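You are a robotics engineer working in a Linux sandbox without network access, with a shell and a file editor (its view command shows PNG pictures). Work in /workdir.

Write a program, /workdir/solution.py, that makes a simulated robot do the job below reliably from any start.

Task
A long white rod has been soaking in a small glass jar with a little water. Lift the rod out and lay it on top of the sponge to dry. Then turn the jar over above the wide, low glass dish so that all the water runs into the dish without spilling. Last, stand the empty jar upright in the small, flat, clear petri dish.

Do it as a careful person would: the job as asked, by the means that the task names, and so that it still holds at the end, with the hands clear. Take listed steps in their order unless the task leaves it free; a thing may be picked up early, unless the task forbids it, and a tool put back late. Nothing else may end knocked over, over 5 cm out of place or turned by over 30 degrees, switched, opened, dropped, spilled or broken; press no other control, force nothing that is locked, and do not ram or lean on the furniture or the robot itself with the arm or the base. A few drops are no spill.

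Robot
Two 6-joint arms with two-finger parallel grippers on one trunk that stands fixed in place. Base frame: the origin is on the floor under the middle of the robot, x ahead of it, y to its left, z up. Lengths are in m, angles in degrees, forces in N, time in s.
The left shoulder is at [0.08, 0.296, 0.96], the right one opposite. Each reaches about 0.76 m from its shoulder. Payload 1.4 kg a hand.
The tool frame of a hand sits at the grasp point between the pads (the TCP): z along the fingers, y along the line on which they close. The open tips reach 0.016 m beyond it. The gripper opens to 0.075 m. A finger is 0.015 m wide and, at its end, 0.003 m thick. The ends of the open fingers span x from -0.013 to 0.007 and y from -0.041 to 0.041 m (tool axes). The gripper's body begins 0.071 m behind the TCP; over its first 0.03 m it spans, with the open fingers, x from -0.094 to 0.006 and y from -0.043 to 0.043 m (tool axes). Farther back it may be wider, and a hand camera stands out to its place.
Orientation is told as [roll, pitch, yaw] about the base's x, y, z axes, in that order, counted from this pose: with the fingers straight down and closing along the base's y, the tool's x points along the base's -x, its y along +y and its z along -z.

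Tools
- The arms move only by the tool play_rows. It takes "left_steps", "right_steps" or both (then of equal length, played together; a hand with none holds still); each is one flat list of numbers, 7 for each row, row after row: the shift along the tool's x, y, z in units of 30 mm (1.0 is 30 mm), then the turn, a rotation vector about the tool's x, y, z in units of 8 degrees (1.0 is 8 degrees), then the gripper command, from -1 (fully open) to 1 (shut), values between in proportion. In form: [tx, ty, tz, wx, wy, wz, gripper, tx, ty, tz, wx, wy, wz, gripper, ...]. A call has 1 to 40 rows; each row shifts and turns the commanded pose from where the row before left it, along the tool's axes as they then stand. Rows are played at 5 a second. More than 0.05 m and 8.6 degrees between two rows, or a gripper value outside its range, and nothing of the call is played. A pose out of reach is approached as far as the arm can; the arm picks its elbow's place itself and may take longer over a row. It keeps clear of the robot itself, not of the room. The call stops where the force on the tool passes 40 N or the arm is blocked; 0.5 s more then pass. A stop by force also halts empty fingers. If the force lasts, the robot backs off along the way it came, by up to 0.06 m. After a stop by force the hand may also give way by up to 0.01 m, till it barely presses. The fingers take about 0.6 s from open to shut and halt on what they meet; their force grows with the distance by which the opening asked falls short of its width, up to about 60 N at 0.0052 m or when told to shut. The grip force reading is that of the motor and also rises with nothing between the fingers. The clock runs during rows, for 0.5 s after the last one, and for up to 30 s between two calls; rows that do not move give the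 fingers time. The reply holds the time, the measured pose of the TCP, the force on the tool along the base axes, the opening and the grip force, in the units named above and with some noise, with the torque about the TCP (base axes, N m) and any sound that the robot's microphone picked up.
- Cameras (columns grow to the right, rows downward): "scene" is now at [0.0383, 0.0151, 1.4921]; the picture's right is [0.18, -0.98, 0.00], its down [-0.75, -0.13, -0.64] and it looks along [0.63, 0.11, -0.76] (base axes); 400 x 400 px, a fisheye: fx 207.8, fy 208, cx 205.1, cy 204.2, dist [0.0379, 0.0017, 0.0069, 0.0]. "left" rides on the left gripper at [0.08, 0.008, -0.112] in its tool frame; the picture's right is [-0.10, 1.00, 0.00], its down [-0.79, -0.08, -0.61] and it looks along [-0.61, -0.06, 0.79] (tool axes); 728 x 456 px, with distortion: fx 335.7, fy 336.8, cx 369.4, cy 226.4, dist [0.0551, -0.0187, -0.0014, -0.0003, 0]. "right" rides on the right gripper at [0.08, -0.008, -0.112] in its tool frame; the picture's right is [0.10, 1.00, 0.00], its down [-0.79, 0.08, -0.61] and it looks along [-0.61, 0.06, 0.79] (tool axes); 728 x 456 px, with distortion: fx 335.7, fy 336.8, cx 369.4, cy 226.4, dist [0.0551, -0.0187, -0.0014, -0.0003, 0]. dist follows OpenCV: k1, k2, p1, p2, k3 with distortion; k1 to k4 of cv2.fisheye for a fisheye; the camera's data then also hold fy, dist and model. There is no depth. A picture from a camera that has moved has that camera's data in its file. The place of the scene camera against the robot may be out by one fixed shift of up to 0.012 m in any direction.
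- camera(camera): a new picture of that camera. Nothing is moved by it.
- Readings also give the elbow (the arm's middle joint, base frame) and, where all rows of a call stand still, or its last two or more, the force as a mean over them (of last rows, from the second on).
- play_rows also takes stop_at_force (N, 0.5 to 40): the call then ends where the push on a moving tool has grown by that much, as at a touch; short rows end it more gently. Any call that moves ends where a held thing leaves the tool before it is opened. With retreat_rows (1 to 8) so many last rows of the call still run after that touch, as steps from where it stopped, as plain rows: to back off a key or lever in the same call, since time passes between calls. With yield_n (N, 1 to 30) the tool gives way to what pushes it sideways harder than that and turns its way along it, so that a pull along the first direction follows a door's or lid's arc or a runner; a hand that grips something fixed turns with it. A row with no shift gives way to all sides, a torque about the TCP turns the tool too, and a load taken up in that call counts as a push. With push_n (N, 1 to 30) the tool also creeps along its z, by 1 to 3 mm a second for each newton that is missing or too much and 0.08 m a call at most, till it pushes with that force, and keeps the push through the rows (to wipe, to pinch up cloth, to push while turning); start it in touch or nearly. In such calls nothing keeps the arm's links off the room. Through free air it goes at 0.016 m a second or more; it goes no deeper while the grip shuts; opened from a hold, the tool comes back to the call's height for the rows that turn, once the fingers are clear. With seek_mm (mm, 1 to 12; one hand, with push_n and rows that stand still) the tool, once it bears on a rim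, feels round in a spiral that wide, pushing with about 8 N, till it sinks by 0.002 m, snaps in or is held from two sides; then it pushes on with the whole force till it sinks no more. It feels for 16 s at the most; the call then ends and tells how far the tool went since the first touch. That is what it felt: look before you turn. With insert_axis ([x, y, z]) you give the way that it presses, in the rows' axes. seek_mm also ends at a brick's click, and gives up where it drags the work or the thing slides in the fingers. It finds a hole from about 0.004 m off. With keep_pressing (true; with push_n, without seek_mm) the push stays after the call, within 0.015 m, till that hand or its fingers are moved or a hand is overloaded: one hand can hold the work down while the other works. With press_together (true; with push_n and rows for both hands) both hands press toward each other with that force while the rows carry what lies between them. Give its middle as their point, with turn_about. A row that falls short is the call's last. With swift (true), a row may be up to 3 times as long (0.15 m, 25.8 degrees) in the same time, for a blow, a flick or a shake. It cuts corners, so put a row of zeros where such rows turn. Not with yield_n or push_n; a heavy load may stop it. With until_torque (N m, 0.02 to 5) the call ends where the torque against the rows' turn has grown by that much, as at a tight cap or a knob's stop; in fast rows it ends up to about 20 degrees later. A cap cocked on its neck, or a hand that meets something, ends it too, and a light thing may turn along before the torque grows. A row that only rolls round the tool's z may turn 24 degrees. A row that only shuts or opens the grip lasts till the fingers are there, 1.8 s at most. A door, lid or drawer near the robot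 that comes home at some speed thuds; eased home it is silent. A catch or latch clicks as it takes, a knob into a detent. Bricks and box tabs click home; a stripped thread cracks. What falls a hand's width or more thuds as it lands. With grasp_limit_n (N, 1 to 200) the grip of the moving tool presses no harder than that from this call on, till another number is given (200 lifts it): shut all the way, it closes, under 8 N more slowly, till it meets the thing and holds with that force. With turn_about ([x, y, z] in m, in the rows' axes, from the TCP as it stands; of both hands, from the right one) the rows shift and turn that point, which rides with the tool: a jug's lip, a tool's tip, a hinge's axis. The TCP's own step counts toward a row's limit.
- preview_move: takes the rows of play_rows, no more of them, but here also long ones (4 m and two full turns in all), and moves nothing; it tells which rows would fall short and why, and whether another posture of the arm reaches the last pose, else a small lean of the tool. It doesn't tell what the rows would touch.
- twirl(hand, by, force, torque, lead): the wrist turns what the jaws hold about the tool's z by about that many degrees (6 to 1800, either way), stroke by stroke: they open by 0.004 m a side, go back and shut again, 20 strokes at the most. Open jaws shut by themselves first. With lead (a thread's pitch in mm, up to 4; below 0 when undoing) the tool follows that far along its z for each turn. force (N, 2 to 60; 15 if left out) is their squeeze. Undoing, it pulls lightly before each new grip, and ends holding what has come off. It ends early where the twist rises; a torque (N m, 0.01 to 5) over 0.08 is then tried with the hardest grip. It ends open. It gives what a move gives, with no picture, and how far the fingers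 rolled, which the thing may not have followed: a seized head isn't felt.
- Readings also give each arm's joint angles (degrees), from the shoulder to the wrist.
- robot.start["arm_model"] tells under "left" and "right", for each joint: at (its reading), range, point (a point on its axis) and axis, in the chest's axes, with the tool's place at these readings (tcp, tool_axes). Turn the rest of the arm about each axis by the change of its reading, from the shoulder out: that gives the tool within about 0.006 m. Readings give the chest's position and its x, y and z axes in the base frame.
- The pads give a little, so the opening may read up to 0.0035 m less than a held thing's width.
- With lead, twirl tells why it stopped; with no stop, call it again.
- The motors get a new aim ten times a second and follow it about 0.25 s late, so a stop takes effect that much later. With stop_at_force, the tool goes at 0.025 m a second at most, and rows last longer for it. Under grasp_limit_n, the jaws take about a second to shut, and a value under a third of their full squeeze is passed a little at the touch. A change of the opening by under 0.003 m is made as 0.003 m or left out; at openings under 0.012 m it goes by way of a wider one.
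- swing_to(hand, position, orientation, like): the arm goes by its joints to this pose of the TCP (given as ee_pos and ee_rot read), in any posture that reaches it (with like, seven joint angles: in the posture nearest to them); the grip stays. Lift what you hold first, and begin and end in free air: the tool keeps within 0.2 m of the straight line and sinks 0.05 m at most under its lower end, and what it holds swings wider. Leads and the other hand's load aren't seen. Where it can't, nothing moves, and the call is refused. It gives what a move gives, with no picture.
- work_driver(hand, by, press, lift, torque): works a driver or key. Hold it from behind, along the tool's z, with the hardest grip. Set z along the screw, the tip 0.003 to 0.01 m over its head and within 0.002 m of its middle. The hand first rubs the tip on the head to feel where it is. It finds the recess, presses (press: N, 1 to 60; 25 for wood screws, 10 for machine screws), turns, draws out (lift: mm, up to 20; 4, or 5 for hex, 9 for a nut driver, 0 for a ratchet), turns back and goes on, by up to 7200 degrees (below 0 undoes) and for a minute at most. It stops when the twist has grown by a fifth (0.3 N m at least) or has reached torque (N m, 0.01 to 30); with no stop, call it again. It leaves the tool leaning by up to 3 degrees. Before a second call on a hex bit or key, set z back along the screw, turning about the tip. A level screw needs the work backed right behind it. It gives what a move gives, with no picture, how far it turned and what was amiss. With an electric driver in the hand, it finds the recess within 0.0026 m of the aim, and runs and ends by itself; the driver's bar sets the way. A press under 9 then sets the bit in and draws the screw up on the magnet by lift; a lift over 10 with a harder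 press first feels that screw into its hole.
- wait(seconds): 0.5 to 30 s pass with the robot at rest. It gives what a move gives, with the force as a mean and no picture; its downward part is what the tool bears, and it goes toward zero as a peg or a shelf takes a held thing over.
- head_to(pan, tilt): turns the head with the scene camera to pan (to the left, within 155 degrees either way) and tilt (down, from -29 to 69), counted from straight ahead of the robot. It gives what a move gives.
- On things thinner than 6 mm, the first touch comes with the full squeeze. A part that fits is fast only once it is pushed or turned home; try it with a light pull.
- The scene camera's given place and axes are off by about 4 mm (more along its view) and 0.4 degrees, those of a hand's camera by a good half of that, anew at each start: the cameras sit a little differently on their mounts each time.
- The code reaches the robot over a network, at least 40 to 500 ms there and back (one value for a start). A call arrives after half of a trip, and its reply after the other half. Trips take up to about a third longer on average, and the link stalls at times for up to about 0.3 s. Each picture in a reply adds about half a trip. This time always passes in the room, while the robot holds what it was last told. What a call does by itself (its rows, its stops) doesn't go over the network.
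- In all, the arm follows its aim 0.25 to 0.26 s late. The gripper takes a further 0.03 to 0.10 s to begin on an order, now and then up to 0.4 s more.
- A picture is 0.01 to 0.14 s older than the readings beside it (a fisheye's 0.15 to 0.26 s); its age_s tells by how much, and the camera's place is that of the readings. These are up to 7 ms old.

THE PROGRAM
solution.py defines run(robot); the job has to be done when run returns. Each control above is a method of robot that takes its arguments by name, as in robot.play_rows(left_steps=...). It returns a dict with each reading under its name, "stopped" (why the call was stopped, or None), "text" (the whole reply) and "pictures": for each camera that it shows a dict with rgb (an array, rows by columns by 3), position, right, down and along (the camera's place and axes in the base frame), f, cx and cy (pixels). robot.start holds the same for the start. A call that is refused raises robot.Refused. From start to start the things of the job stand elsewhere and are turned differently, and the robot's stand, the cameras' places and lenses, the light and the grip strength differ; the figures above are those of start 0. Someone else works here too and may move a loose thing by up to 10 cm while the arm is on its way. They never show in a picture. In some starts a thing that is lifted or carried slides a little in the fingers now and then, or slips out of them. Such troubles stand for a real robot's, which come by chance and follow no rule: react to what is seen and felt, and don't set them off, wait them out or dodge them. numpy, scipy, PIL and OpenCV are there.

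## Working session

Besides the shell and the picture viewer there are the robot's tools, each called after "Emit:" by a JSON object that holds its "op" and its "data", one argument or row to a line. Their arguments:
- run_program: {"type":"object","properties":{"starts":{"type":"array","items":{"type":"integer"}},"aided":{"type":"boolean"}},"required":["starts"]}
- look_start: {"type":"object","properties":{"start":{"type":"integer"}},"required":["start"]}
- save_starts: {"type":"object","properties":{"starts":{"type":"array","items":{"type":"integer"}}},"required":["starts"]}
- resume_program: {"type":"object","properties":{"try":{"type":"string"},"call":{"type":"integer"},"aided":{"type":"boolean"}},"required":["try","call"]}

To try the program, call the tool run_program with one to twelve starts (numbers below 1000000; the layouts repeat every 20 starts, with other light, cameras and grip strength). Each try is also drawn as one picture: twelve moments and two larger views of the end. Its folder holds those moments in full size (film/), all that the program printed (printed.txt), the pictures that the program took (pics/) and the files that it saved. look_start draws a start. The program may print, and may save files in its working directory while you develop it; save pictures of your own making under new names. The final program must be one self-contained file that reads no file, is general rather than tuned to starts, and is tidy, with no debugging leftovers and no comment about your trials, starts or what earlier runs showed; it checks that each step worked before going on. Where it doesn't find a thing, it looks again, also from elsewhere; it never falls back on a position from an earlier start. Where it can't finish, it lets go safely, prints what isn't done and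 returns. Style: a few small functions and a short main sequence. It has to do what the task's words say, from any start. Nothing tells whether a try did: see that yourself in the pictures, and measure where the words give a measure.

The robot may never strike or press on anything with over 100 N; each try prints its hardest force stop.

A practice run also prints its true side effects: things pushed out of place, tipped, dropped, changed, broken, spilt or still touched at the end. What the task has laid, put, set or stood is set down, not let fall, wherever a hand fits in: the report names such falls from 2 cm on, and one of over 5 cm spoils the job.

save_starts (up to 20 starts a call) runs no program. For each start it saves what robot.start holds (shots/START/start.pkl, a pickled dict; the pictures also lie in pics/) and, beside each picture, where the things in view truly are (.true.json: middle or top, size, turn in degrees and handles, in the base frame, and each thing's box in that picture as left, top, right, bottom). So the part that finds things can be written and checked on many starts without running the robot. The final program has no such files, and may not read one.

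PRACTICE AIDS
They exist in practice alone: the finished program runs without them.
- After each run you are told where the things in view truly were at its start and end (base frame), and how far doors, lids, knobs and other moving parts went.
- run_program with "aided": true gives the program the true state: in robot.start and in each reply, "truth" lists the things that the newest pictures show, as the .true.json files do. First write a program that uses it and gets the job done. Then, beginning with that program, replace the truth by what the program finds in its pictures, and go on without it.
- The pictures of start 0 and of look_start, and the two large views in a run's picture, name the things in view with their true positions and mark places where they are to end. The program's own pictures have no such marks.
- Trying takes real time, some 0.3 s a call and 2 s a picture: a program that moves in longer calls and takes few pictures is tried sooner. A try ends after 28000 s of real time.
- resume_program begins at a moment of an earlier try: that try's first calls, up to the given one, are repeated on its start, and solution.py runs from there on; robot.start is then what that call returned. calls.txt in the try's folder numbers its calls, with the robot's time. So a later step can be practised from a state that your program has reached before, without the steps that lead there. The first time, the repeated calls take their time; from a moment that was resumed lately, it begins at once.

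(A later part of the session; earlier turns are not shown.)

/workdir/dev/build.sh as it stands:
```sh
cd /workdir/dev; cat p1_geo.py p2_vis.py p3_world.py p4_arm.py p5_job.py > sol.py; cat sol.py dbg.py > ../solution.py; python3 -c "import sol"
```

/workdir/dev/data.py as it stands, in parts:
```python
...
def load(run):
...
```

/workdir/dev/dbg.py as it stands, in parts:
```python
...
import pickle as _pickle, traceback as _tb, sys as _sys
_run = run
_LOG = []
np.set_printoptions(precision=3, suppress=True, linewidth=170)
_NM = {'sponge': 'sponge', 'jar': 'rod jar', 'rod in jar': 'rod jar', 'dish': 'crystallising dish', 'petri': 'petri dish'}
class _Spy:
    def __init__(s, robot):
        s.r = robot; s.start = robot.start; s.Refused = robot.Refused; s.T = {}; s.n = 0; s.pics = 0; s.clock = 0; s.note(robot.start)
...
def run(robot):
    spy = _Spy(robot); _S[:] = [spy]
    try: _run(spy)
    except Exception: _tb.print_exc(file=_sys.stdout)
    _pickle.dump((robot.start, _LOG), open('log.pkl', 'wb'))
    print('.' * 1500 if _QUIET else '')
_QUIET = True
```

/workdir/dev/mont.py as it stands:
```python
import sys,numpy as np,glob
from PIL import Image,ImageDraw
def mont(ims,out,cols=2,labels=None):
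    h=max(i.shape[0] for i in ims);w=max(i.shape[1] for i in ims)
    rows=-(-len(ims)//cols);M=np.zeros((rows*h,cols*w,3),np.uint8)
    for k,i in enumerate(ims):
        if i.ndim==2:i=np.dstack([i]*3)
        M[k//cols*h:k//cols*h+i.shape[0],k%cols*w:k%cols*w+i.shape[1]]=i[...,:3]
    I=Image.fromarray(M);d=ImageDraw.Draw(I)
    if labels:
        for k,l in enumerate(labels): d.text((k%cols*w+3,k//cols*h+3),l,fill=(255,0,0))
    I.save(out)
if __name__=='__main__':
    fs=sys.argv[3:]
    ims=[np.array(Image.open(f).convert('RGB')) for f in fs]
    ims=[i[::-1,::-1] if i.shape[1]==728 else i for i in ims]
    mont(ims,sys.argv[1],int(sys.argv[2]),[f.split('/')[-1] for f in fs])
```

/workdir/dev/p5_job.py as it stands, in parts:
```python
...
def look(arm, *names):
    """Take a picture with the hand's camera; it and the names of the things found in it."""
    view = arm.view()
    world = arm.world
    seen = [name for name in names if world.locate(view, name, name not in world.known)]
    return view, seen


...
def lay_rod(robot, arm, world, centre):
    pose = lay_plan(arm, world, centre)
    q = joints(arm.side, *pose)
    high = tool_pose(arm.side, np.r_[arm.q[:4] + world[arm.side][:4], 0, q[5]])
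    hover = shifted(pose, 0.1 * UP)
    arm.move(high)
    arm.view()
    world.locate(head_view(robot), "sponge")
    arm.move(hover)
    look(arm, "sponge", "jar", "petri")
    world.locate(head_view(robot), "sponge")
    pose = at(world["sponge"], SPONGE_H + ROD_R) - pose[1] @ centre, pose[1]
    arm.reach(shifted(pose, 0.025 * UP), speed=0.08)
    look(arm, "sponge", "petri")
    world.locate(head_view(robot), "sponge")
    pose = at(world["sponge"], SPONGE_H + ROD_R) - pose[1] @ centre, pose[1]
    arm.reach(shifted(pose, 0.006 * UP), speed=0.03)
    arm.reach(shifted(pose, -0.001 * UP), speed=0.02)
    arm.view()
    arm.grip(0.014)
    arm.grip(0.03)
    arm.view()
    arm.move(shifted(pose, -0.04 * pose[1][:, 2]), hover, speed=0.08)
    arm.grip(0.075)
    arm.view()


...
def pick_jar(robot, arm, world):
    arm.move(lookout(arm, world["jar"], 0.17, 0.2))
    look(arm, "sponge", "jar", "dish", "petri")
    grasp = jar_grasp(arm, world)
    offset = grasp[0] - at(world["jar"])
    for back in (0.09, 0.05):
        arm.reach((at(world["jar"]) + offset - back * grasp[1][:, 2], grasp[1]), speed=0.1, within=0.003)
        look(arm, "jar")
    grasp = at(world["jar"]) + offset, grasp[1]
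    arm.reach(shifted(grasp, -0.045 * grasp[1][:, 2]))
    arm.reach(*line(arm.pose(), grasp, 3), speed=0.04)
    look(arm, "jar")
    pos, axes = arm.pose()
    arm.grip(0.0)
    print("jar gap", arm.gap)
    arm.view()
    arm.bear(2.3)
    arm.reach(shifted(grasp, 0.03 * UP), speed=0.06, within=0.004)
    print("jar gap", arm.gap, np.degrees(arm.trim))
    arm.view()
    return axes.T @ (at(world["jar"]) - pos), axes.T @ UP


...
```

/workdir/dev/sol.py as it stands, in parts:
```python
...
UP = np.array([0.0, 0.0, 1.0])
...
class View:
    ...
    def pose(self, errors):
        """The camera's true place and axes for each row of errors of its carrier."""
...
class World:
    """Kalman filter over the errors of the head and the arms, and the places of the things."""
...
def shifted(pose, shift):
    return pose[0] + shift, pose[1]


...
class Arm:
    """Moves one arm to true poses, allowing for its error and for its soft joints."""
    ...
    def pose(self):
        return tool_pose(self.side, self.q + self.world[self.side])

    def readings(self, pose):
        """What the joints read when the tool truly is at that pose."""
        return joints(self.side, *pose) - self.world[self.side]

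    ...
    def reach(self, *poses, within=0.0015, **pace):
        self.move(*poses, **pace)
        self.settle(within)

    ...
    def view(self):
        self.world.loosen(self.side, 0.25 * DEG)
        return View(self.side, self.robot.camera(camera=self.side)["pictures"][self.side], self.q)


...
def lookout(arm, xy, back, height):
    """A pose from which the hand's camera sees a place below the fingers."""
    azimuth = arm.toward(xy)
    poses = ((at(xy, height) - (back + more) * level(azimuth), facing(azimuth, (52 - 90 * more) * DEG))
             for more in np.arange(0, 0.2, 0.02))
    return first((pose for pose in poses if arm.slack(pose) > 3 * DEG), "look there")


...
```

View /tmp/m1.png

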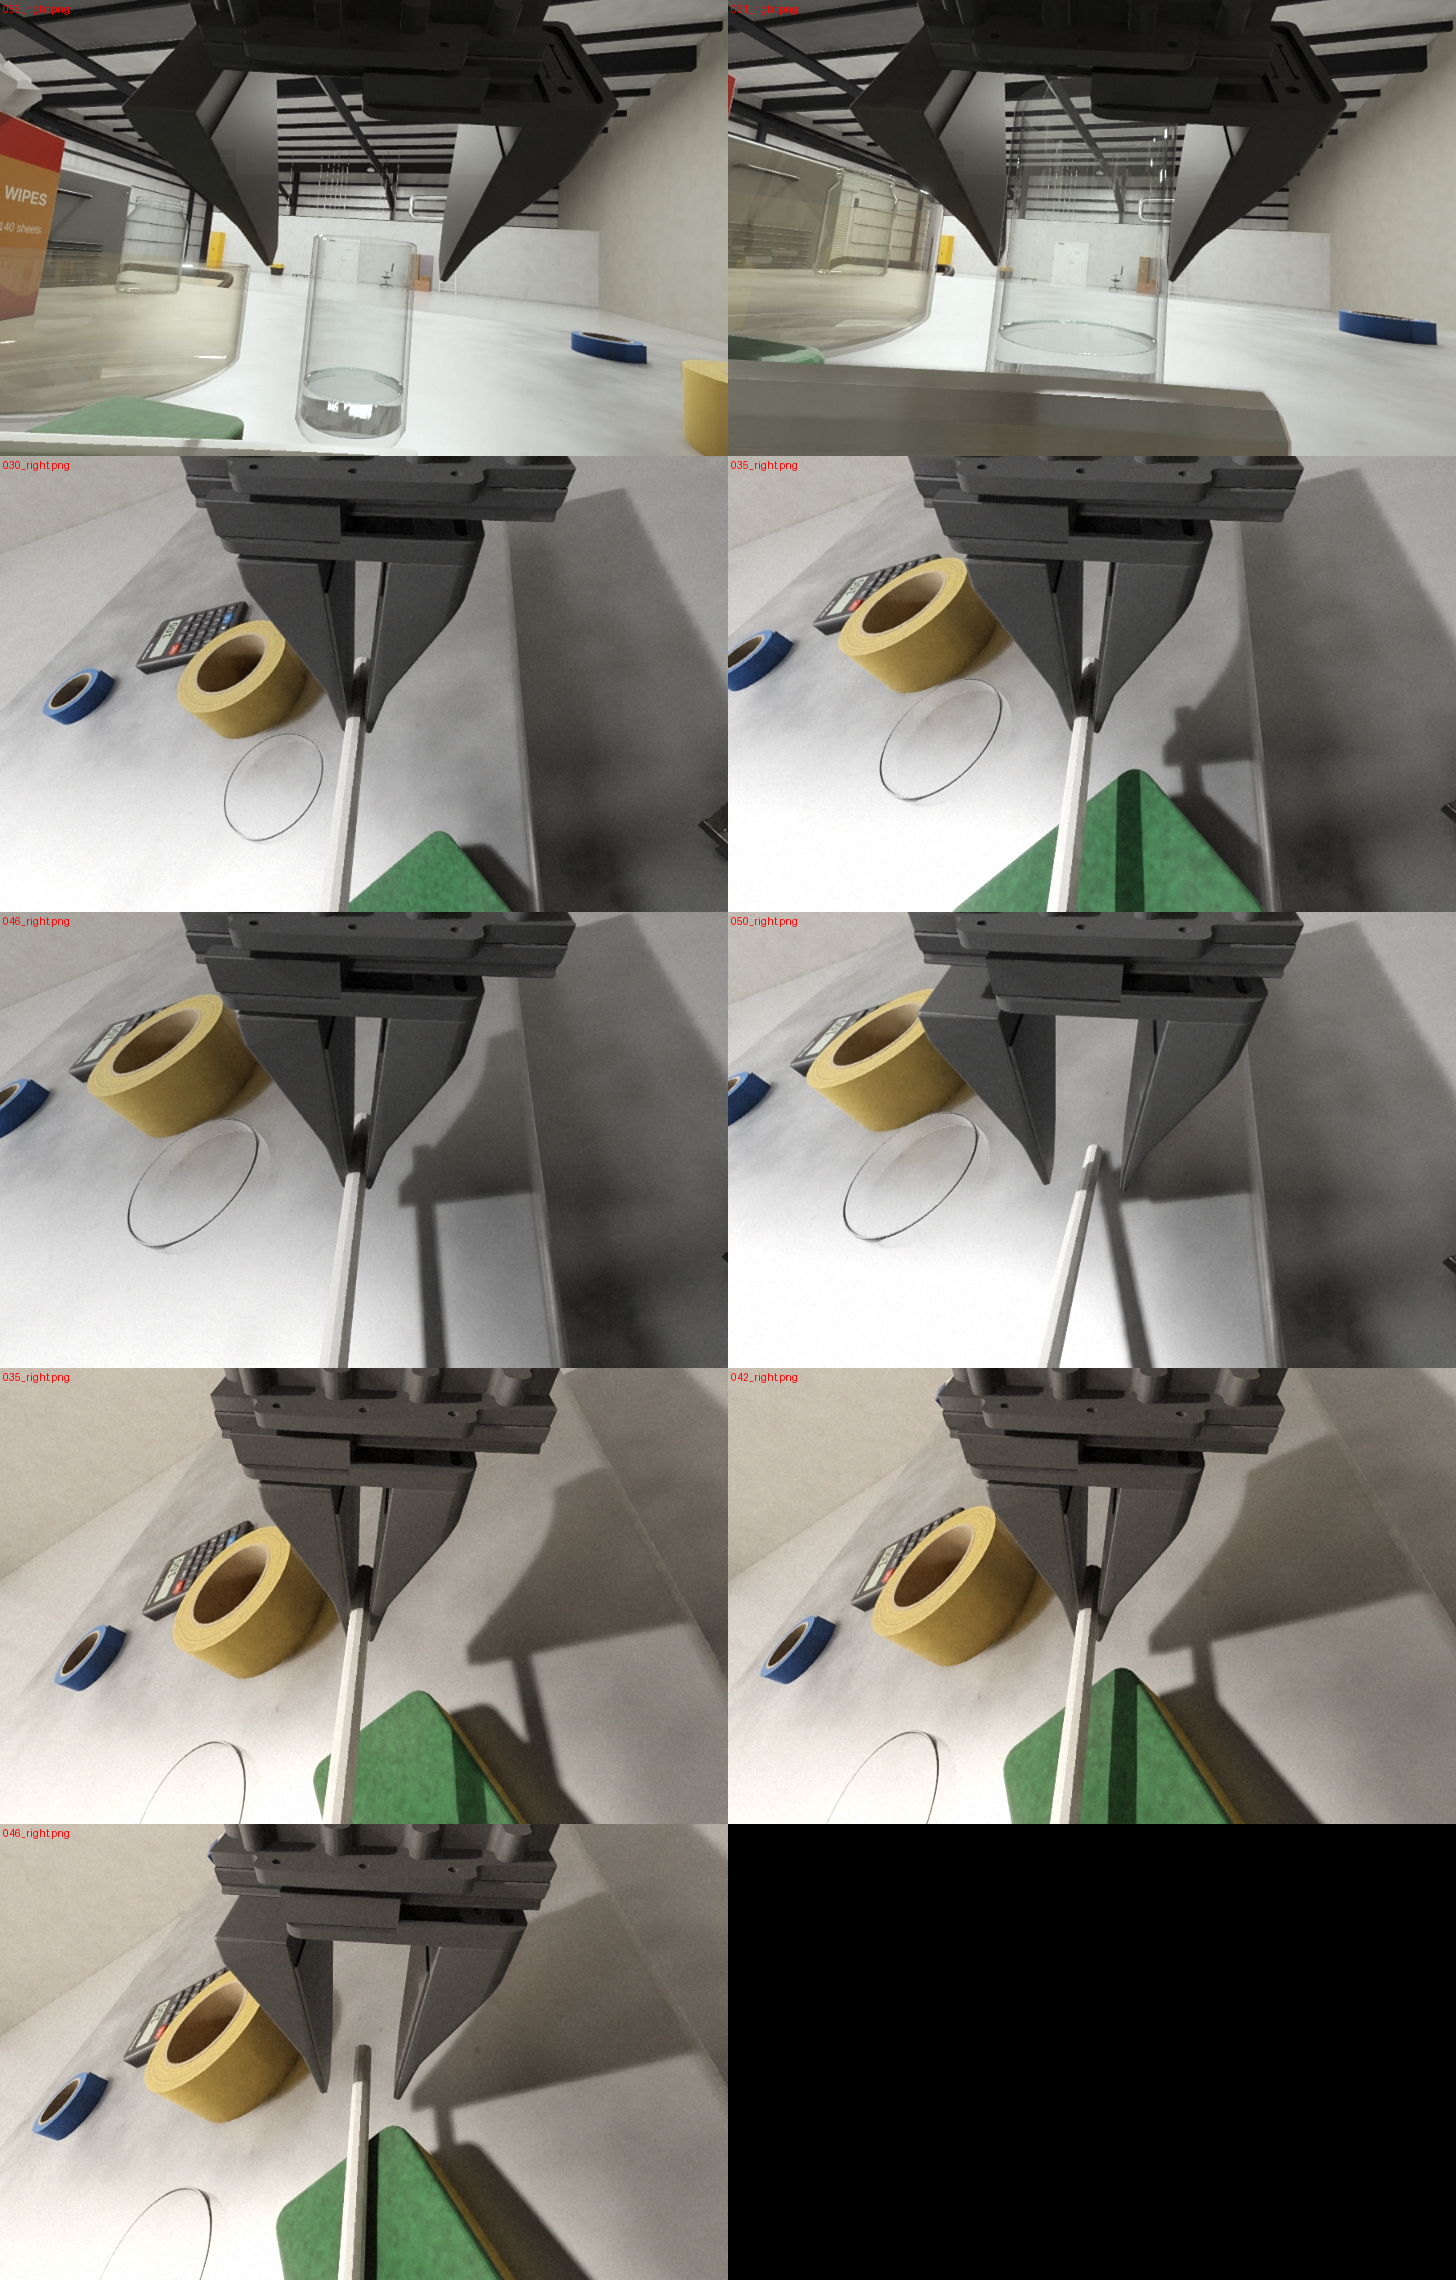

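```bash
cd /workdir/dev; python - <<'E'
import re
s=open('dbg.py').read()
s=s.replace("_run = run\n","""_run = run
_OUT = open('dbg.txt', 'w'); _print = print
def print(*a, **k):
    k.pop('file', None); _print(*a, file=_OUT, flush=True, **k)
    if a and isinstance(a[0], str) and a[0].lower().startswith(('not done', 'done', 'trouble')): _print(*a)
""")
s=s.replace("_tb.print_exc(file=_sys.stdout)","_tb.print_exc(file=_OUT); _print(_tb.format_exc()[-300:])")
s=s.replace("    print('.' * 1500 if _QUIET else '')\n_QUIET = True","    _OUT.flush()\n")
open('dbg.py','w').write(s)
s=open('p5_job.py').read()
s=s.replace("""    look(arm, "jar")
    pos, axes = arm.pose()""","""    arm.view()
    pos, axes = arm.pose()""")
s=s.replace("""    arm.reach(shifted(pose, 0.006 * UP), speed=0.03)
    arm.reach(shifted(pose, -0.001 * UP), speed=0.02)
""","""    arm.reach(shifted(pose, 0.006 * UP), speed=0.03)
""")
open('p5_job.py','w').write(s)
E
sh build.sh; tail -8 dbg.py
```

```text
Arm.settle = _s
def run(robot):
    spy = _Spy(robot); _S[:] = [spy]
    try: _run(spy)
    except Exception: _tb.print_exc(file=_OUT); _print(_tb.format_exc()[-300:])
    _pickle.dump((robot.start, _LOG), open('log.pkl', 'wb'))
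    _OUT.flush()
```

Emit:
{"op": "run_program", "data": {
  "starts": [8,9,10,11,12,13,14,15,16,18,19,20],
  "aided": true
}}

```text
start 8: the program ran to its end; ended at 188 s after 100 calls; force stops 0; side effects: none; picture: runs/027_start8/film.png
truly, at the start (base frame, m): white stirring rod middle [0.686, -0.064, 0.98], turned -45.0 degrees; sponge middle [0.576, -0.098, 0.896]; rod jar middle [0.672, -0.049, 0.935], turned -45.0 degrees; crystallising dish middle [0.63, 0.125, 0.922], turned 48.0 degrees; petri dish middle [0.634, -0.247, 0.887], turned -110.0 degrees; lab wipes box middle [0.581, 0.433, 1.051], turned -56.0 degrees; masking tape roll middle [0.806, -0.29, 0.904], turned -45.0 degrees
truly, at the end (base frame, m): white stirring rod middle [0.575, -0.085, 0.916], turned 175.0 degrees; sponge middle [0.576, -0.098, 0.896]; rod jar middle [0.63, -0.25, 0.939], turned -64.0 degrees; crystallising dish middle [0.63, 0.125, 0.922], turned 47.0 degrees; petri dish middle [0.636, -0.247, 0.887], turned -110.0 degrees; lab wipes box middle [0.581, 0.433, 1.051], turned -56.0 degrees; masking tape roll middle [0.806, -0.29, 0.904], turned -45.0 degrees

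start 9: the program ran to its end; ended at 229 s after 100 calls; force stops 0; side effects: none; picture: runs/027_start9/film.png
truly, at the start (base frame, m): white stirring rod middle [0.651, -0.029, 0.98], turned -45.0 degrees; sponge middle [0.499, -0.022, 0.896]; rod jar middle [0.636, -0.014, 0.935], turned -45.0 degrees; crystallising dish middle [0.562, 0.18, 0.922], turned -45.0 degrees; petri dish middle [0.552, -0.19, 0.887], turned 123.0 degrees; lab wipes box middle [0.545, 0.468, 1.051], turned -56.0 degrees; masking tape roll middle [0.771, -0.255, 0.904], turned -45.0 degrees
truly, at the end (base frame, m): white stirring rod middle [0.497, -0.023, 0.916], turned -148.0 degrees; sponge middle [0.499, -0.022, 0.896]; rod jar middle [0.552, -0.191, 0.939], turned -69.0 degrees; crystallising dish middle [0.562, 0.18, 0.922], turned -45.0 degrees; petri dish middle [0.555, -0.189, 0.887], turned 123.0 degrees; lab wipes box middle [0.545, 0.468, 1.051], turned -56.0 degrees
truly, parts that move: grey spray bottle trigger turns from 0 (shut) to 20 (open) degrees: -0 at the start, -0 to -0 on the way, -0 at the end

start 10: the program ran to its end; ended at 193 s after 99 calls; force stops 0; side effects: none; picture: runs/027_start10/film.png
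truly, at the start (base frame, m): white stirring rod middle [0.651, -0.029, 0.98], turned -45.0 degrees; sponge middle [0.479, 0.039, 0.896]; rod jar middle [0.636, -0.014, 0.935], turned -45.0 degrees; crystallising dish middle [0.605, 0.185, 0.922], turned 124.0 degrees; petri dish middle [0.566, -0.086, 0.887], turned 60.0 degrees; lab wipes box middle [0.545, 0.468, 1.051], turned -56.0 degrees; masking tape roll middle [0.771, -0.255, 0.904], turned -45.0 degrees
truly, at the end (base frame, m): white stirring rod middle [0.476, 0.049, 0.916], turned -170.0 degrees; sponge middle [0.479, 0.039, 0.896]; rod jar middle [0.569, -0.09, 0.939], turned -50.0 degrees; crystallising dish middle [0.605, 0.185, 0.922], turned 124.0 degrees; petri dish middle [0.567, -0.086, 0.887], turned 60.0 degrees; lab wipes box middle [0.545, 0.468, 1.051], turned -56.0 degrees; masking tape roll middle [0.771, -0.255, 0.904], turned -45.0 degrees

start 11: the program ran to its end; ended at 181 s after 96 calls; force stops 0; side effects: none; picture: runs/027_start11/film.png
truly, at the start (base frame, m): white stirring rod middle [0.651, -0.029, 0.98], turned -45.0 degrees; sponge middle [0.483, -0.002, 0.896]; rod jar middle [0.636, -0.014, 0.935], turned -45.0 degrees; crystallising dish middle [0.592, 0.175, 0.922], turned -39.0 degrees; petri dish middle [0.589, -0.235, 0.887], turned 117.0 degrees; lab wipes box middle [0.545, 0.468, 1.051], turned -56.0 degrees; masking tape roll middle [0.771, -0.255, 0.904], turned -45.0 degrees
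truly, at the end (base frame, m): white stirring rod middle [0.477, 0.002, 0.916], turned -144.0 degrees; sponge middle [0.483, -0.002, 0.896]; rod jar middle [0.592, -0.238, 0.939], turned -65.0 degrees; crystallising dish middle [0.592, 0.175, 0.922], turned -39.0 degrees; petri dish middle [0.592, -0.235, 0.887], turned 117.0 degrees; lab wipes box middle [0.545, 0.468, 1.051], turned -56.0 degrees; masking tape roll middle [0.771, -0.255, 0.904], turned -45.0 degrees

start 12: the program ran to its end; ended at 188 s after 98 calls; force stops 0; side effects: none; picture: runs/027_start12/film.png
truly, at the start (base frame, m): white stirring rod middle [0.651, -0.029, 0.98], turned -45.0 degrees; sponge middle [0.515, -0.071, 0.896]; rod jar middle [0.636, -0.014, 0.935], turned -45.0 degrees; crystallising dish middle [0.562, 0.18, 0.922], turned -45.0 degrees; petri dish middle [0.591, -0.236, 0.887], turned 128.0 degrees; lab wipes box middle [0.545, 0.468, 1.051], turned -56.0 degrees; masking tape roll middle [0.771, -0.255, 0.904], turned -45.0 degrees
truly, at the end (base frame, m): white stirring rod middle [0.522, -0.067, 0.916], turned -171.0 degrees; sponge middle [0.516, -0.071, 0.896]; rod jar middle [0.588, -0.241, 0.939], turned -67.0 degrees; crystallising dish middle [0.562, 0.18, 0.922], turned -45.0 degrees; petri dish middle [0.593, -0.237, 0.887], turned 128.0 degrees; lab wipes box middle [0.545, 0.468, 1.051], turned -56.0 degrees; masking tape roll middle [0.771, -0.255, 0.904], turned -45.0 degrees
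truly, parts that move: grey spray bottle trigger turns from 0 (shut) to 20 (open) degrees: -0 at the start, -0 to -0 on the way, -0 at the end

start 13: the program ran to its end; ended at 187 s after 95 calls; force stops 0; side effects: none; picture: runs/027_start13/film.png
truly, at the start (base frame, m): white stirring rod middle [0.616, -0.064, 0.98], turned -45.0 degrees; sponge middle [0.474, -0.082, 0.896]; rod jar middle [0.601, -0.049, 0.935], turned -45.0 degrees; crystallising dish middle [0.5, 0.161, 0.922], turned 141.0 degrees; petri dish middle [0.605, -0.195, 0.887], turned 139.0 degrees; lab wipes box middle [0.51, 0.433, 1.051], turned -56.0 degrees; masking tape roll middle [0.736, -0.29, 0.904], turned -45.0 degrees
truly, at the end (base frame, m): white stirring rod middle [0.469, -0.079, 0.916], turned -152.0 degrees; sponge middle [0.474, -0.082, 0.896]; rod jar middle [0.604, -0.196, 0.939], turned -60.0 degrees; crystallising dish middle [0.5, 0.161, 0.922], turned 141.0 degrees; petri dish middle [0.611, -0.194, 0.887], turned 139.0 degrees; lab wipes box middle [0.51, 0.433, 1.051], turned -56.0 degrees; masking tape roll middle [0.736, -0.29, 0.904], turned -45.0 degrees
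truly, parts that move: grey spray bottle trigger turns from 0 (shut) to 20 (open) degrees: -0 at the start, -0 to -0 on the way, -0 at the end

start 14: the program ran to its end; ended at 225 s after 103 calls; force stops 0; side effects: none; picture: runs/027_start14/film.png
truly, at the start (base frame, m): white stirring rod middle [0.651, -0.029, 0.98], turned -45.0 degrees; sponge middle [0.501, 0.026, 0.896]; rod jar middle [0.636, -0.014, 0.935], turned -45.0 degrees; crystallising dish middle [0.593, 0.185, 0.922], turned 134.0 degrees; petri dish middle [0.555, -0.17, 0.887], turned 35.0 degrees; lab wipes box middle [0.545, 0.468, 1.051], turned -56.0 degrees; masking tape roll middle [0.771, -0.255, 0.904], turned -45.0 degrees
truly, at the end (base frame, m): white stirring rod middle [0.495, 0.031, 0.916], turned -161.0 degrees; sponge middle [0.501, 0.026, 0.896]; rod jar middle [0.557, -0.172, 0.939], turned -58.0 degrees; crystallising dish middle [0.593, 0.185, 0.922], turned 134.0 degrees; petri dish middle [0.557, -0.17, 0.887], turned 35.0 degrees; lab wipes box middle [0.545, 0.468, 1.051], turned -56.0 degrees

start 15: the program ran to its end; ended at 10 s after 4 calls; force stops 0; side effects: none; picture: runs/027_start15/film.png
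truly, at the start (base frame, m): white stirring rod middle [0.616, 0.007, 0.98], turned -45.0 degrees; sponge middle [0.453, 0.075, 0.896]; rod jar middle [0.601, 0.021, 0.935], turned -45.0 degrees; crystallising dish middle [0.562, 0.2, 0.922], turned 132.0 degrees; petri dish middle [0.531, -0.111, 0.887], turned -46.0 degrees; lab wipes box middle [0.51, 0.504, 1.051], turned -56.0 degrees; masking tape roll middle [0.736, -0.22, 0.904], turned -45.0 degrees; yellow spray bottle middle [0.679, -0.607, 1.06], turned -10.0 degrees
truly, at the end (base frame, m): white stirring rod middle [0.616, 0.007, 0.98], turned -45.0 degrees; sponge middle [0.453, 0.075, 0.896]; rod jar middle [0.601, 0.021, 0.935], turned -45.0 degrees; crystallising dish middle [0.562, 0.2, 0.922], turned 132.0 degrees; petri dish middle [0.531, -0.111, 0.887], turned -46.0 degrees; lab wipes box middle [0.51, 0.504, 1.051], turned -56.0 degrees
~~^^^^^^^^^^^^^^^^^^^^^^^^^^^^^^^^^^^^^^^^^^^^^^^
  File "solution.py", line 538, in lookout
    return first((pose for pose in poses if arm.slack(pose) > 3 * DEG), "look there")
  File "solution.py", line 530, in first
    raise Trouble("no way to " + what)
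<run_path>.Trouble: no way to look there

start 16: the program ran to its end; ended at 182 s after 97 calls; force stops 0; side effects: none; picture: runs/027_start16/film.png
truly, at the start (base frame, m): white stirring rod middle [0.651, -0.099, 0.98], turned -45.0 degrees; sponge middle [0.52, -0.113, 0.896]; rod jar middle [0.636, -0.085, 0.935], turned -45.0 degrees; crystallising dish middle [0.586, 0.086, 0.922], turned 141.0 degrees; petri dish middle [0.552, -0.296, 0.887], turned -39.0 degrees; lab wipes box middle [0.545, 0.398, 1.051], turned -56.0 degrees; masking tape roll middle [0.771, -0.326, 0.904], turned -45.0 degrees; grey spray bottle middle [0.607, 0.573, 1.035], turned -55.0 degrees
truly, at the end (base frame, m): white stirring rod middle [0.519, -0.114, 0.916], turned -157.0 degrees; sponge middle [0.52, -0.113, 0.896]; rod jar middle [0.553, -0.299, 0.939], turned -68.0 degrees; crystallising dish middle [0.586, 0.086, 0.922], turned 141.0 degrees; petri dish middle [0.555, -0.296, 0.887], turned -39.0 degrees; lab wipes box middle [0.545, 0.398, 1.051], turned -56.0 degrees; grey spray bottle middle [0.607, 0.573, 1.035], turned -55.0 degrees

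start 18: the program ran to its end; ended at 183 s after 96 calls; force stops 0; side effects: none; picture: runs/027_start18/film.png
truly, at the start (base frame, m): white stirring rod middle [0.651, -0.029, 0.98], turned -45.0 degrees; sponge middle [0.514, 0.015, 0.896]; rod jar middle [0.636, -0.014, 0.935], turned -45.0 degrees; crystallising dish middle [0.595, 0.19, 0.922], turned 137.0 degrees; petri dish middle [0.561, -0.171, 0.887], turned 51.0 degrees; lab wipes box middle [0.545, 0.468, 1.051], turned -56.0 degrees; masking tape roll middle [0.771, -0.255, 0.904], turned -45.0 degrees
truly, at the end (base frame, m): white stirring rod middle [0.509, 0.017, 0.916], turned -165.0 degrees; sponge middle [0.514, 0.015, 0.896]; rod jar middle [0.564, -0.172, 0.939], turned -58.0 degrees; crystallising dish middle [0.595, 0.19, 0.922], turned 137.0 degrees; petri dish middle [0.562, -0.171, 0.887], turned 51.0 degrees; lab wipes box middle [0.545, 0.468, 1.051], turned -56.0 degrees

start 19: the program ran to its end; ended at 10 s after 4 calls; force stops 0; side effects: none; picture: runs/027_start19/film.png
truly, at the start (base frame, m): white stirring rod middle [0.616, -0.064, 0.98], turned -45.0 degrees; sponge middle [0.453, -0.042, 0.896]; rod jar middle [0.601, -0.049, 0.935], turned -45.0 degrees; crystallising dish middle [0.552, 0.122, 0.922], turned 51.0 degrees; petri dish middle [0.534, -0.19, 0.887], turned -135.0 degrees; lab wipes box middle [0.51, 0.433, 1.051], turned -56.0 degrees; masking tape roll middle [0.736, -0.29, 0.904], turned -45.0 degrees
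truly, at the end (base frame, m): white stirring rod middle [0.616, -0.064, 0.98], turned -45.0 degrees; sponge middle [0.453, -0.042, 0.896]; rod jar middle [0.601, -0.049, 0.935], turned -45.0 degrees; crystallising dish middle [0.552, 0.122, 0.922], turned 51.0 degrees; petri dish middle [0.534, -0.19, 0.887], turned -135.0 degrees; lab wipes box middle [0.51, 0.433, 1.051], turned -56.0 degrees
~~^^^^^^^^^^^^^^^^^^^^^^^^^^^^^^^^^^^^^^^^^^^^^^^
  File "solution.py", line 538, in lookout
    return first((pose for pose in poses if arm.slack(pose) > 3 * DEG), "look there")
  File "solution.py", line 530, in first
    raise Trouble("no way to " + what)
<run_path>.Trouble: no way to look there

start 20: the program ran to its end; ended at 183 s after 92 calls; force stops 0; side effects: none; picture: runs/027_start20/film.png
truly, at the start (base frame, m): white stirring rod middle [0.616, -0.064, 0.98], turned -45.0 degrees; sponge middle [0.492, -0.116, 0.896]; rod jar middle [0.601, -0.049, 0.935], turned -45.0 degrees; crystallising dish middle [0.506, 0.144, 0.922], turned 50.0 degrees; petri dish middle [0.618, -0.192, 0.887], turned 109.0 degrees; lab wipes box middle [0.51, 0.433, 1.051], turned -56.0 degrees; masking tape roll middle [0.736, -0.29, 0.904], turned -45.0 degrees
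truly, at the end (base frame, m): white stirring rod middle [0.489, -0.112, 0.916], turned -156.0 degrees; sponge middle [0.492, -0.116, 0.896]; rod jar middle [0.616, -0.194, 0.939], turned -61.0 degrees; crystallising dish middle [0.506, 0.144, 0.922], turned 50.0 degrees; petri dish middle [0.617, -0.193, 0.887], turned 109.0 degrees; lab wipes box middle [0.51, 0.433, 1.051], turned -56.0 degrees; masking tape roll middle [0.736, -0.29, 0.904], turned -45.0 degrees
```

```bash
cd /workdir/dev; cat > sl.py <<'E'
import pickle,sys,glob,numpy as np
from mont import mont
ims=[];lab=[]
for d in sys.argv[1:]:
    try: st,L=pickle.load(open(d+'/log.pkl','rb'))
    except Exception as e: print(d,e); continue
    gap=0.075;J=[];R=[]
    for e in L:
        r=e['reply']
        gap=r.get('right_finger_gap',gap)
        if e['name']=='camera' and 'right' in r['pictures']:
            im=r['pictures']['right']['rgb'][::-1,::-1]
            if 0.055<gap<0.068:J.append((e['n'],im))
            if 0.003<gap<0.01:R.append((e['n'],im))
    if not J: continue
    for n,im in (R[0],R[-1],J[0],J[-1]):
        ims.append(im[156:,260:450]);lab.append('%s %d'%(d.split('start')[1],n))
mont(ims,'/tmp/m1.png',12,lab)
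E
python sl.py ../runs/026_start{0,1,4,6,7} ../runs/027_start*
```

```text
(no output)
```

View /tmp/m1.png

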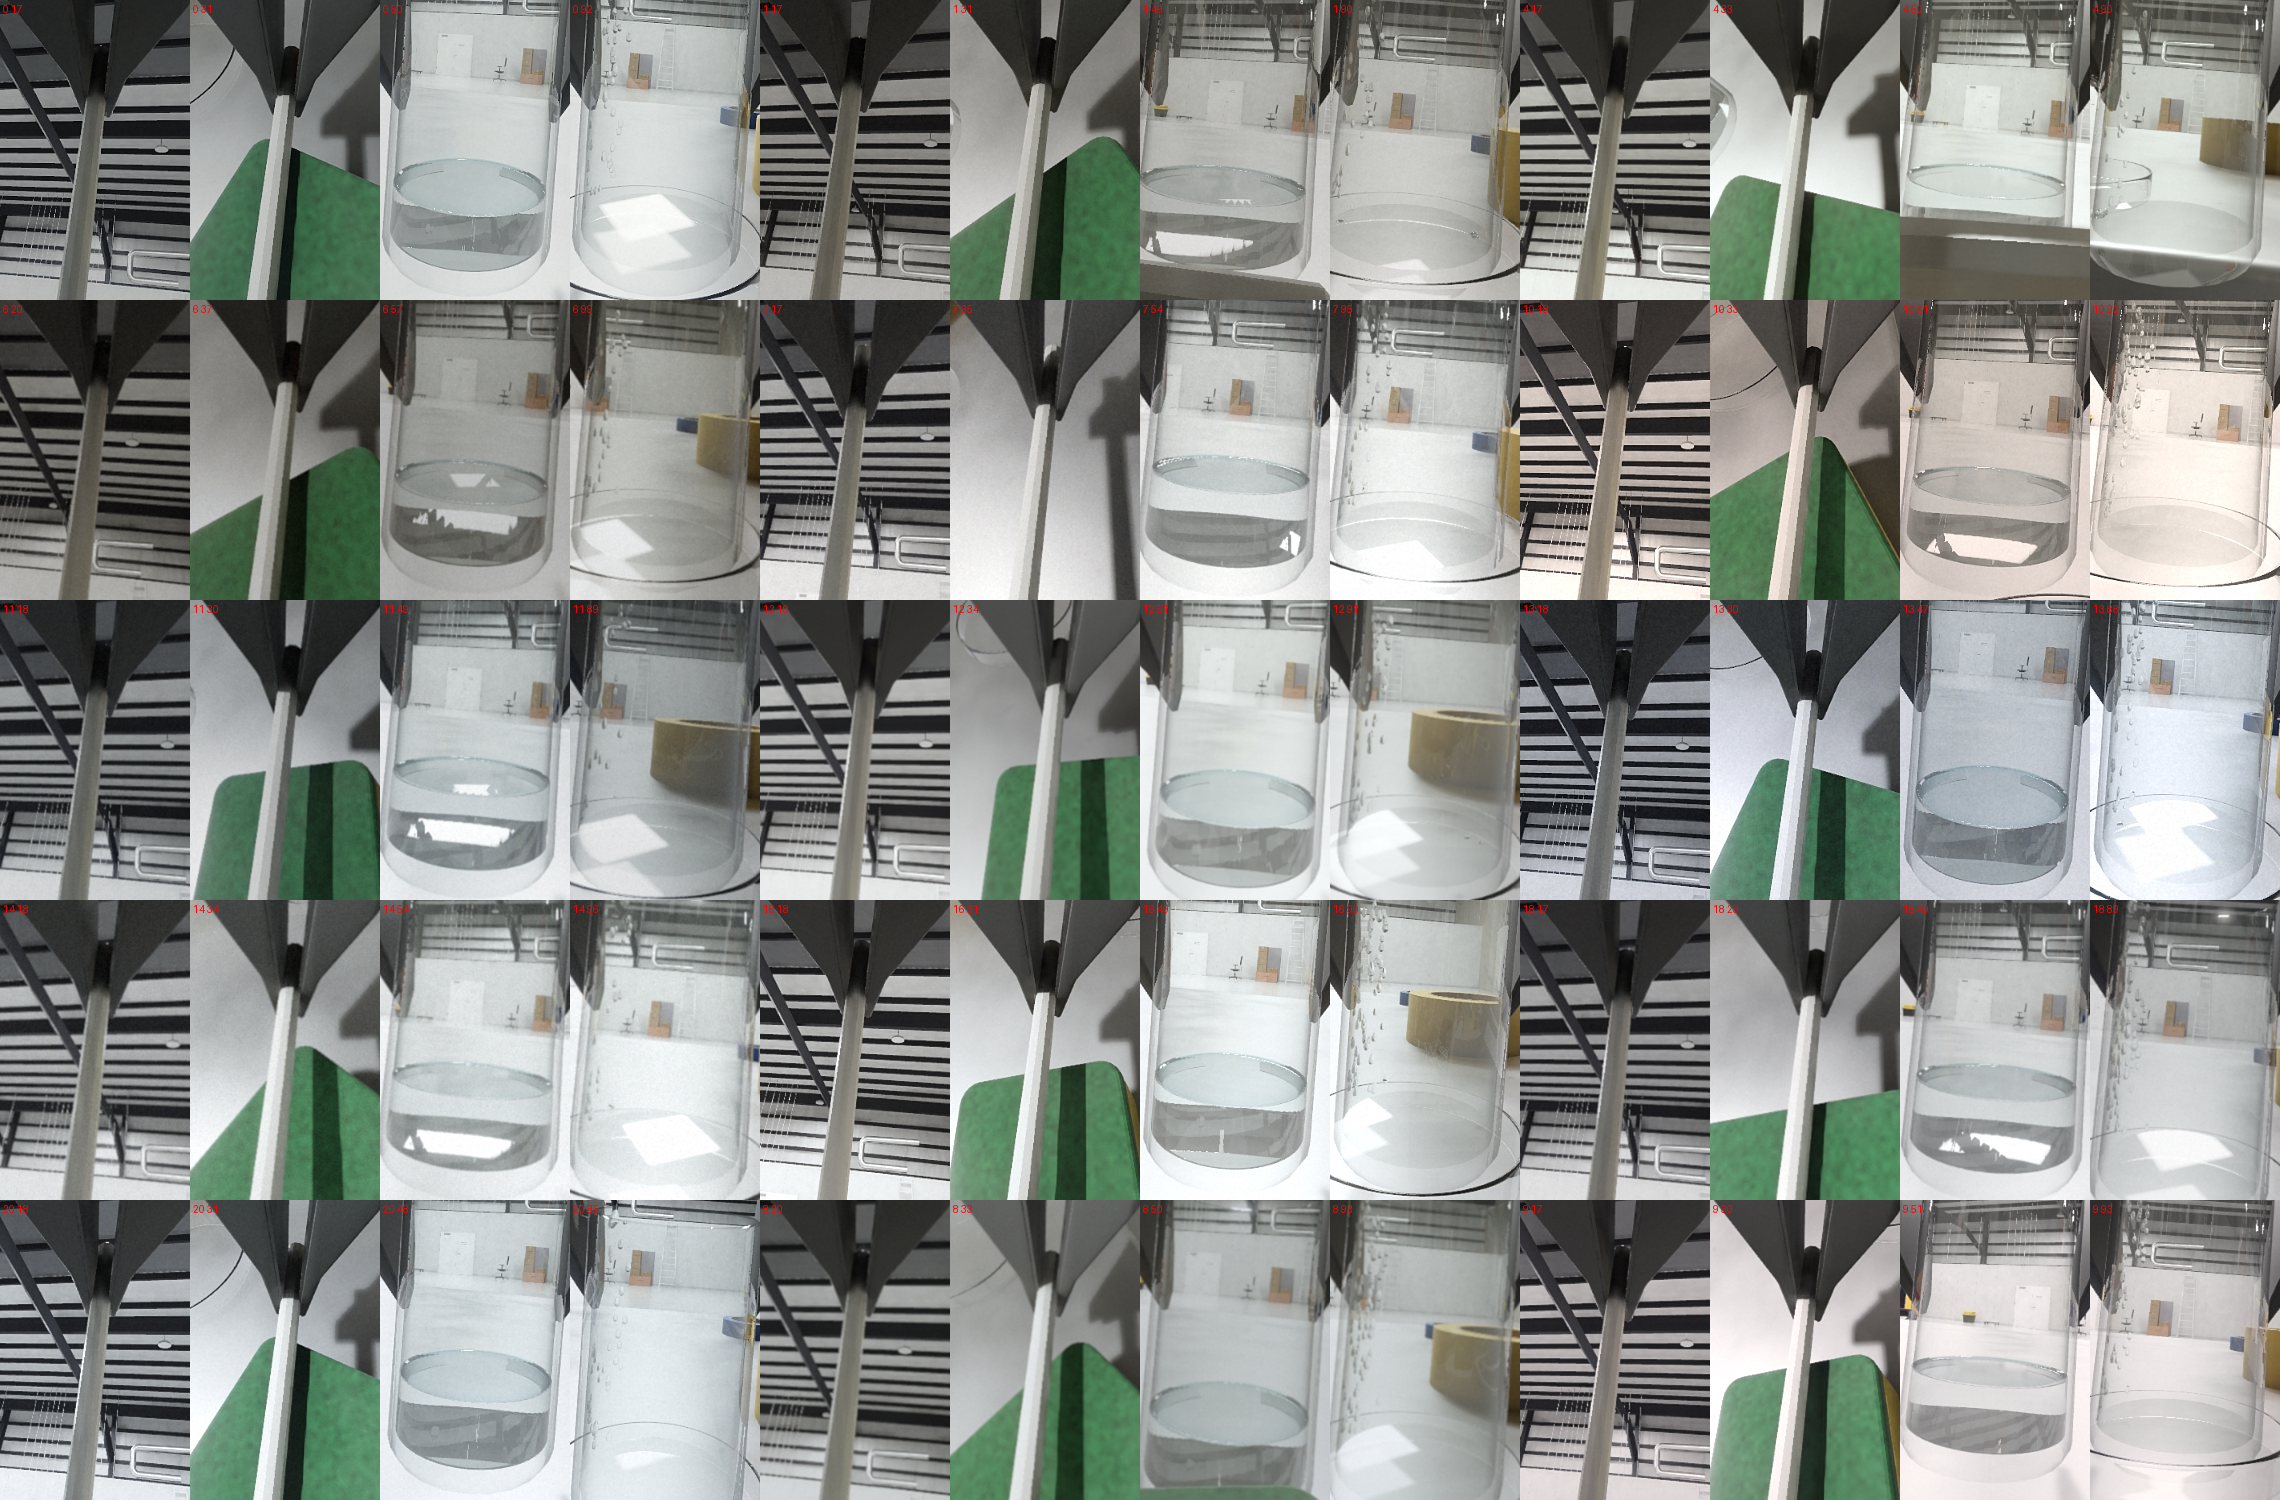

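```bash
cd /workdir/dev; python - <<'E'
s=open('p5_job.py').read()
s=s.replace("""             for more in np.arange(0, 0.2, 0.02))""","""             for more in sorted(np.arange(-0.1, 0.2, 0.02), key=abs))""")
open('p5_job.py','w').write(s)
E
sh build.sh; python - <<'E'
from sol import *
w=World()
class R: start={'right_ee_rot':[0,0,0],'right_ee_pos':[.3,-.3,.9],'right_finger_gap':.07}
a=Arm(R,w,'right')
for d in (0.45,0.5,0.55,0.6,0.65,0.7,0.75,0.8):
  for back,h in ((.27,.24),(.2,.24),(.17,.2)):
    try:
        p=lookout(a,np.array([.06+d,-.3]),back,h); print(d,back,h,p[0].round(2),np.degrees(a.readings(p)).round())
    except Trouble: print(d,back,h,'no')
E
```

```text
0.45 0.27 0.24 [ 0.24 -0.3   1.12] [  0. -35. 100.  76.   0.   0.]
0.45 0.2 0.24 [ 0.31 -0.3   1.12] [  0. -23.  95.  69.   0.   0.]
0.45 0.17 0.2 [ 0.34 -0.3   1.08] [  0. -20. 104.  58.   0.   0.]
0.5 0.27 0.24 [ 0.29 -0.3   1.12] [  0. -26.  97.  71.   0.   0.]
0.5 0.2 0.24 [ 0.36 -0.3   1.12] [  0. -13.  89.  65.   0.   0.]
0.5 0.17 0.2 [ 0.39 -0.3   1.08] [  0. -10.  96.  55.   0.   0.]
0.55 0.27 0.24 [ 0.34 -0.3   1.12] [  0. -17.  91.  66.   0.   0.]
0.55 0.2 0.24 [ 0.41 -0.3   1.12] [ 0. -3. 80. 64.  0.  0.]
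0.55 0.17 0.2 [ 0.44 -0.3   1.08] [ 0.  1. 87. 54.  0.  0.]
0.6 0.27 0.24 [ 0.39 -0.3   1.12] [ 0. -7. 84. 64.  0.  0.]
0.6 0.2 0.24 [ 0.46 -0.3   1.12] [ 0.  9. 68. 65.  0.  0.]
0.6 0.17 0.2 [ 0.49 -0.3   1.08] [ 0. 12. 74. 55.  0.  0.]
0.65 0.27 0.24 [ 0.44 -0.3   1.12] [ 0.  4. 73. 64.  0.  0.]
0.65 0.2 0.24 [ 0.51 -0.3   1.12] [ 0. 22. 50. 69.  0.  0.]
0.65 0.17 0.2 [ 0.54 -0.3   1.08] [ 0. 25. 56. 60.  0.  0.]
0.7 0.27 0.24 [ 0.49 -0.3   1.12] [ 0. 16. 58. 67.  0.  0.]
0.7 0.2 0.24 [ 0.54 -0.3   1.12] [ 0. 30. 39. 71.  0.  0.]
0.7 0.17 0.2 [ 0.57 -0.3   1.08] [ 0. 32. 45. 62.  0.  0.]
0.75 0.27 0.24 [ 0.54 -0.3   1.12] [ 0. 35. 29. 77.  0.  0.]
0.75 0.2 0.24 [ 0.55 -0.3   1.12] [ 0. 27. 46. 63.  0.  0.]
0.75 0.17 0.2 [ 0.6  -0.3   1.08] [ 0. 43. 28. 67.  0.  0.]
0.8 0.27 0.24 [ 0.55 -0.3   1.12] [ 0. 30. 39. 68.  0.  0.]
0.8 0.2 0.24 [ 0.58 -0.3   1.12] [ 0. 36. 32. 66.  0.  0.]
0.8 0.17 0.2 [ 0.61 -0.3   1.08] [ 0. 38. 38. 57.  0.  0.]
```

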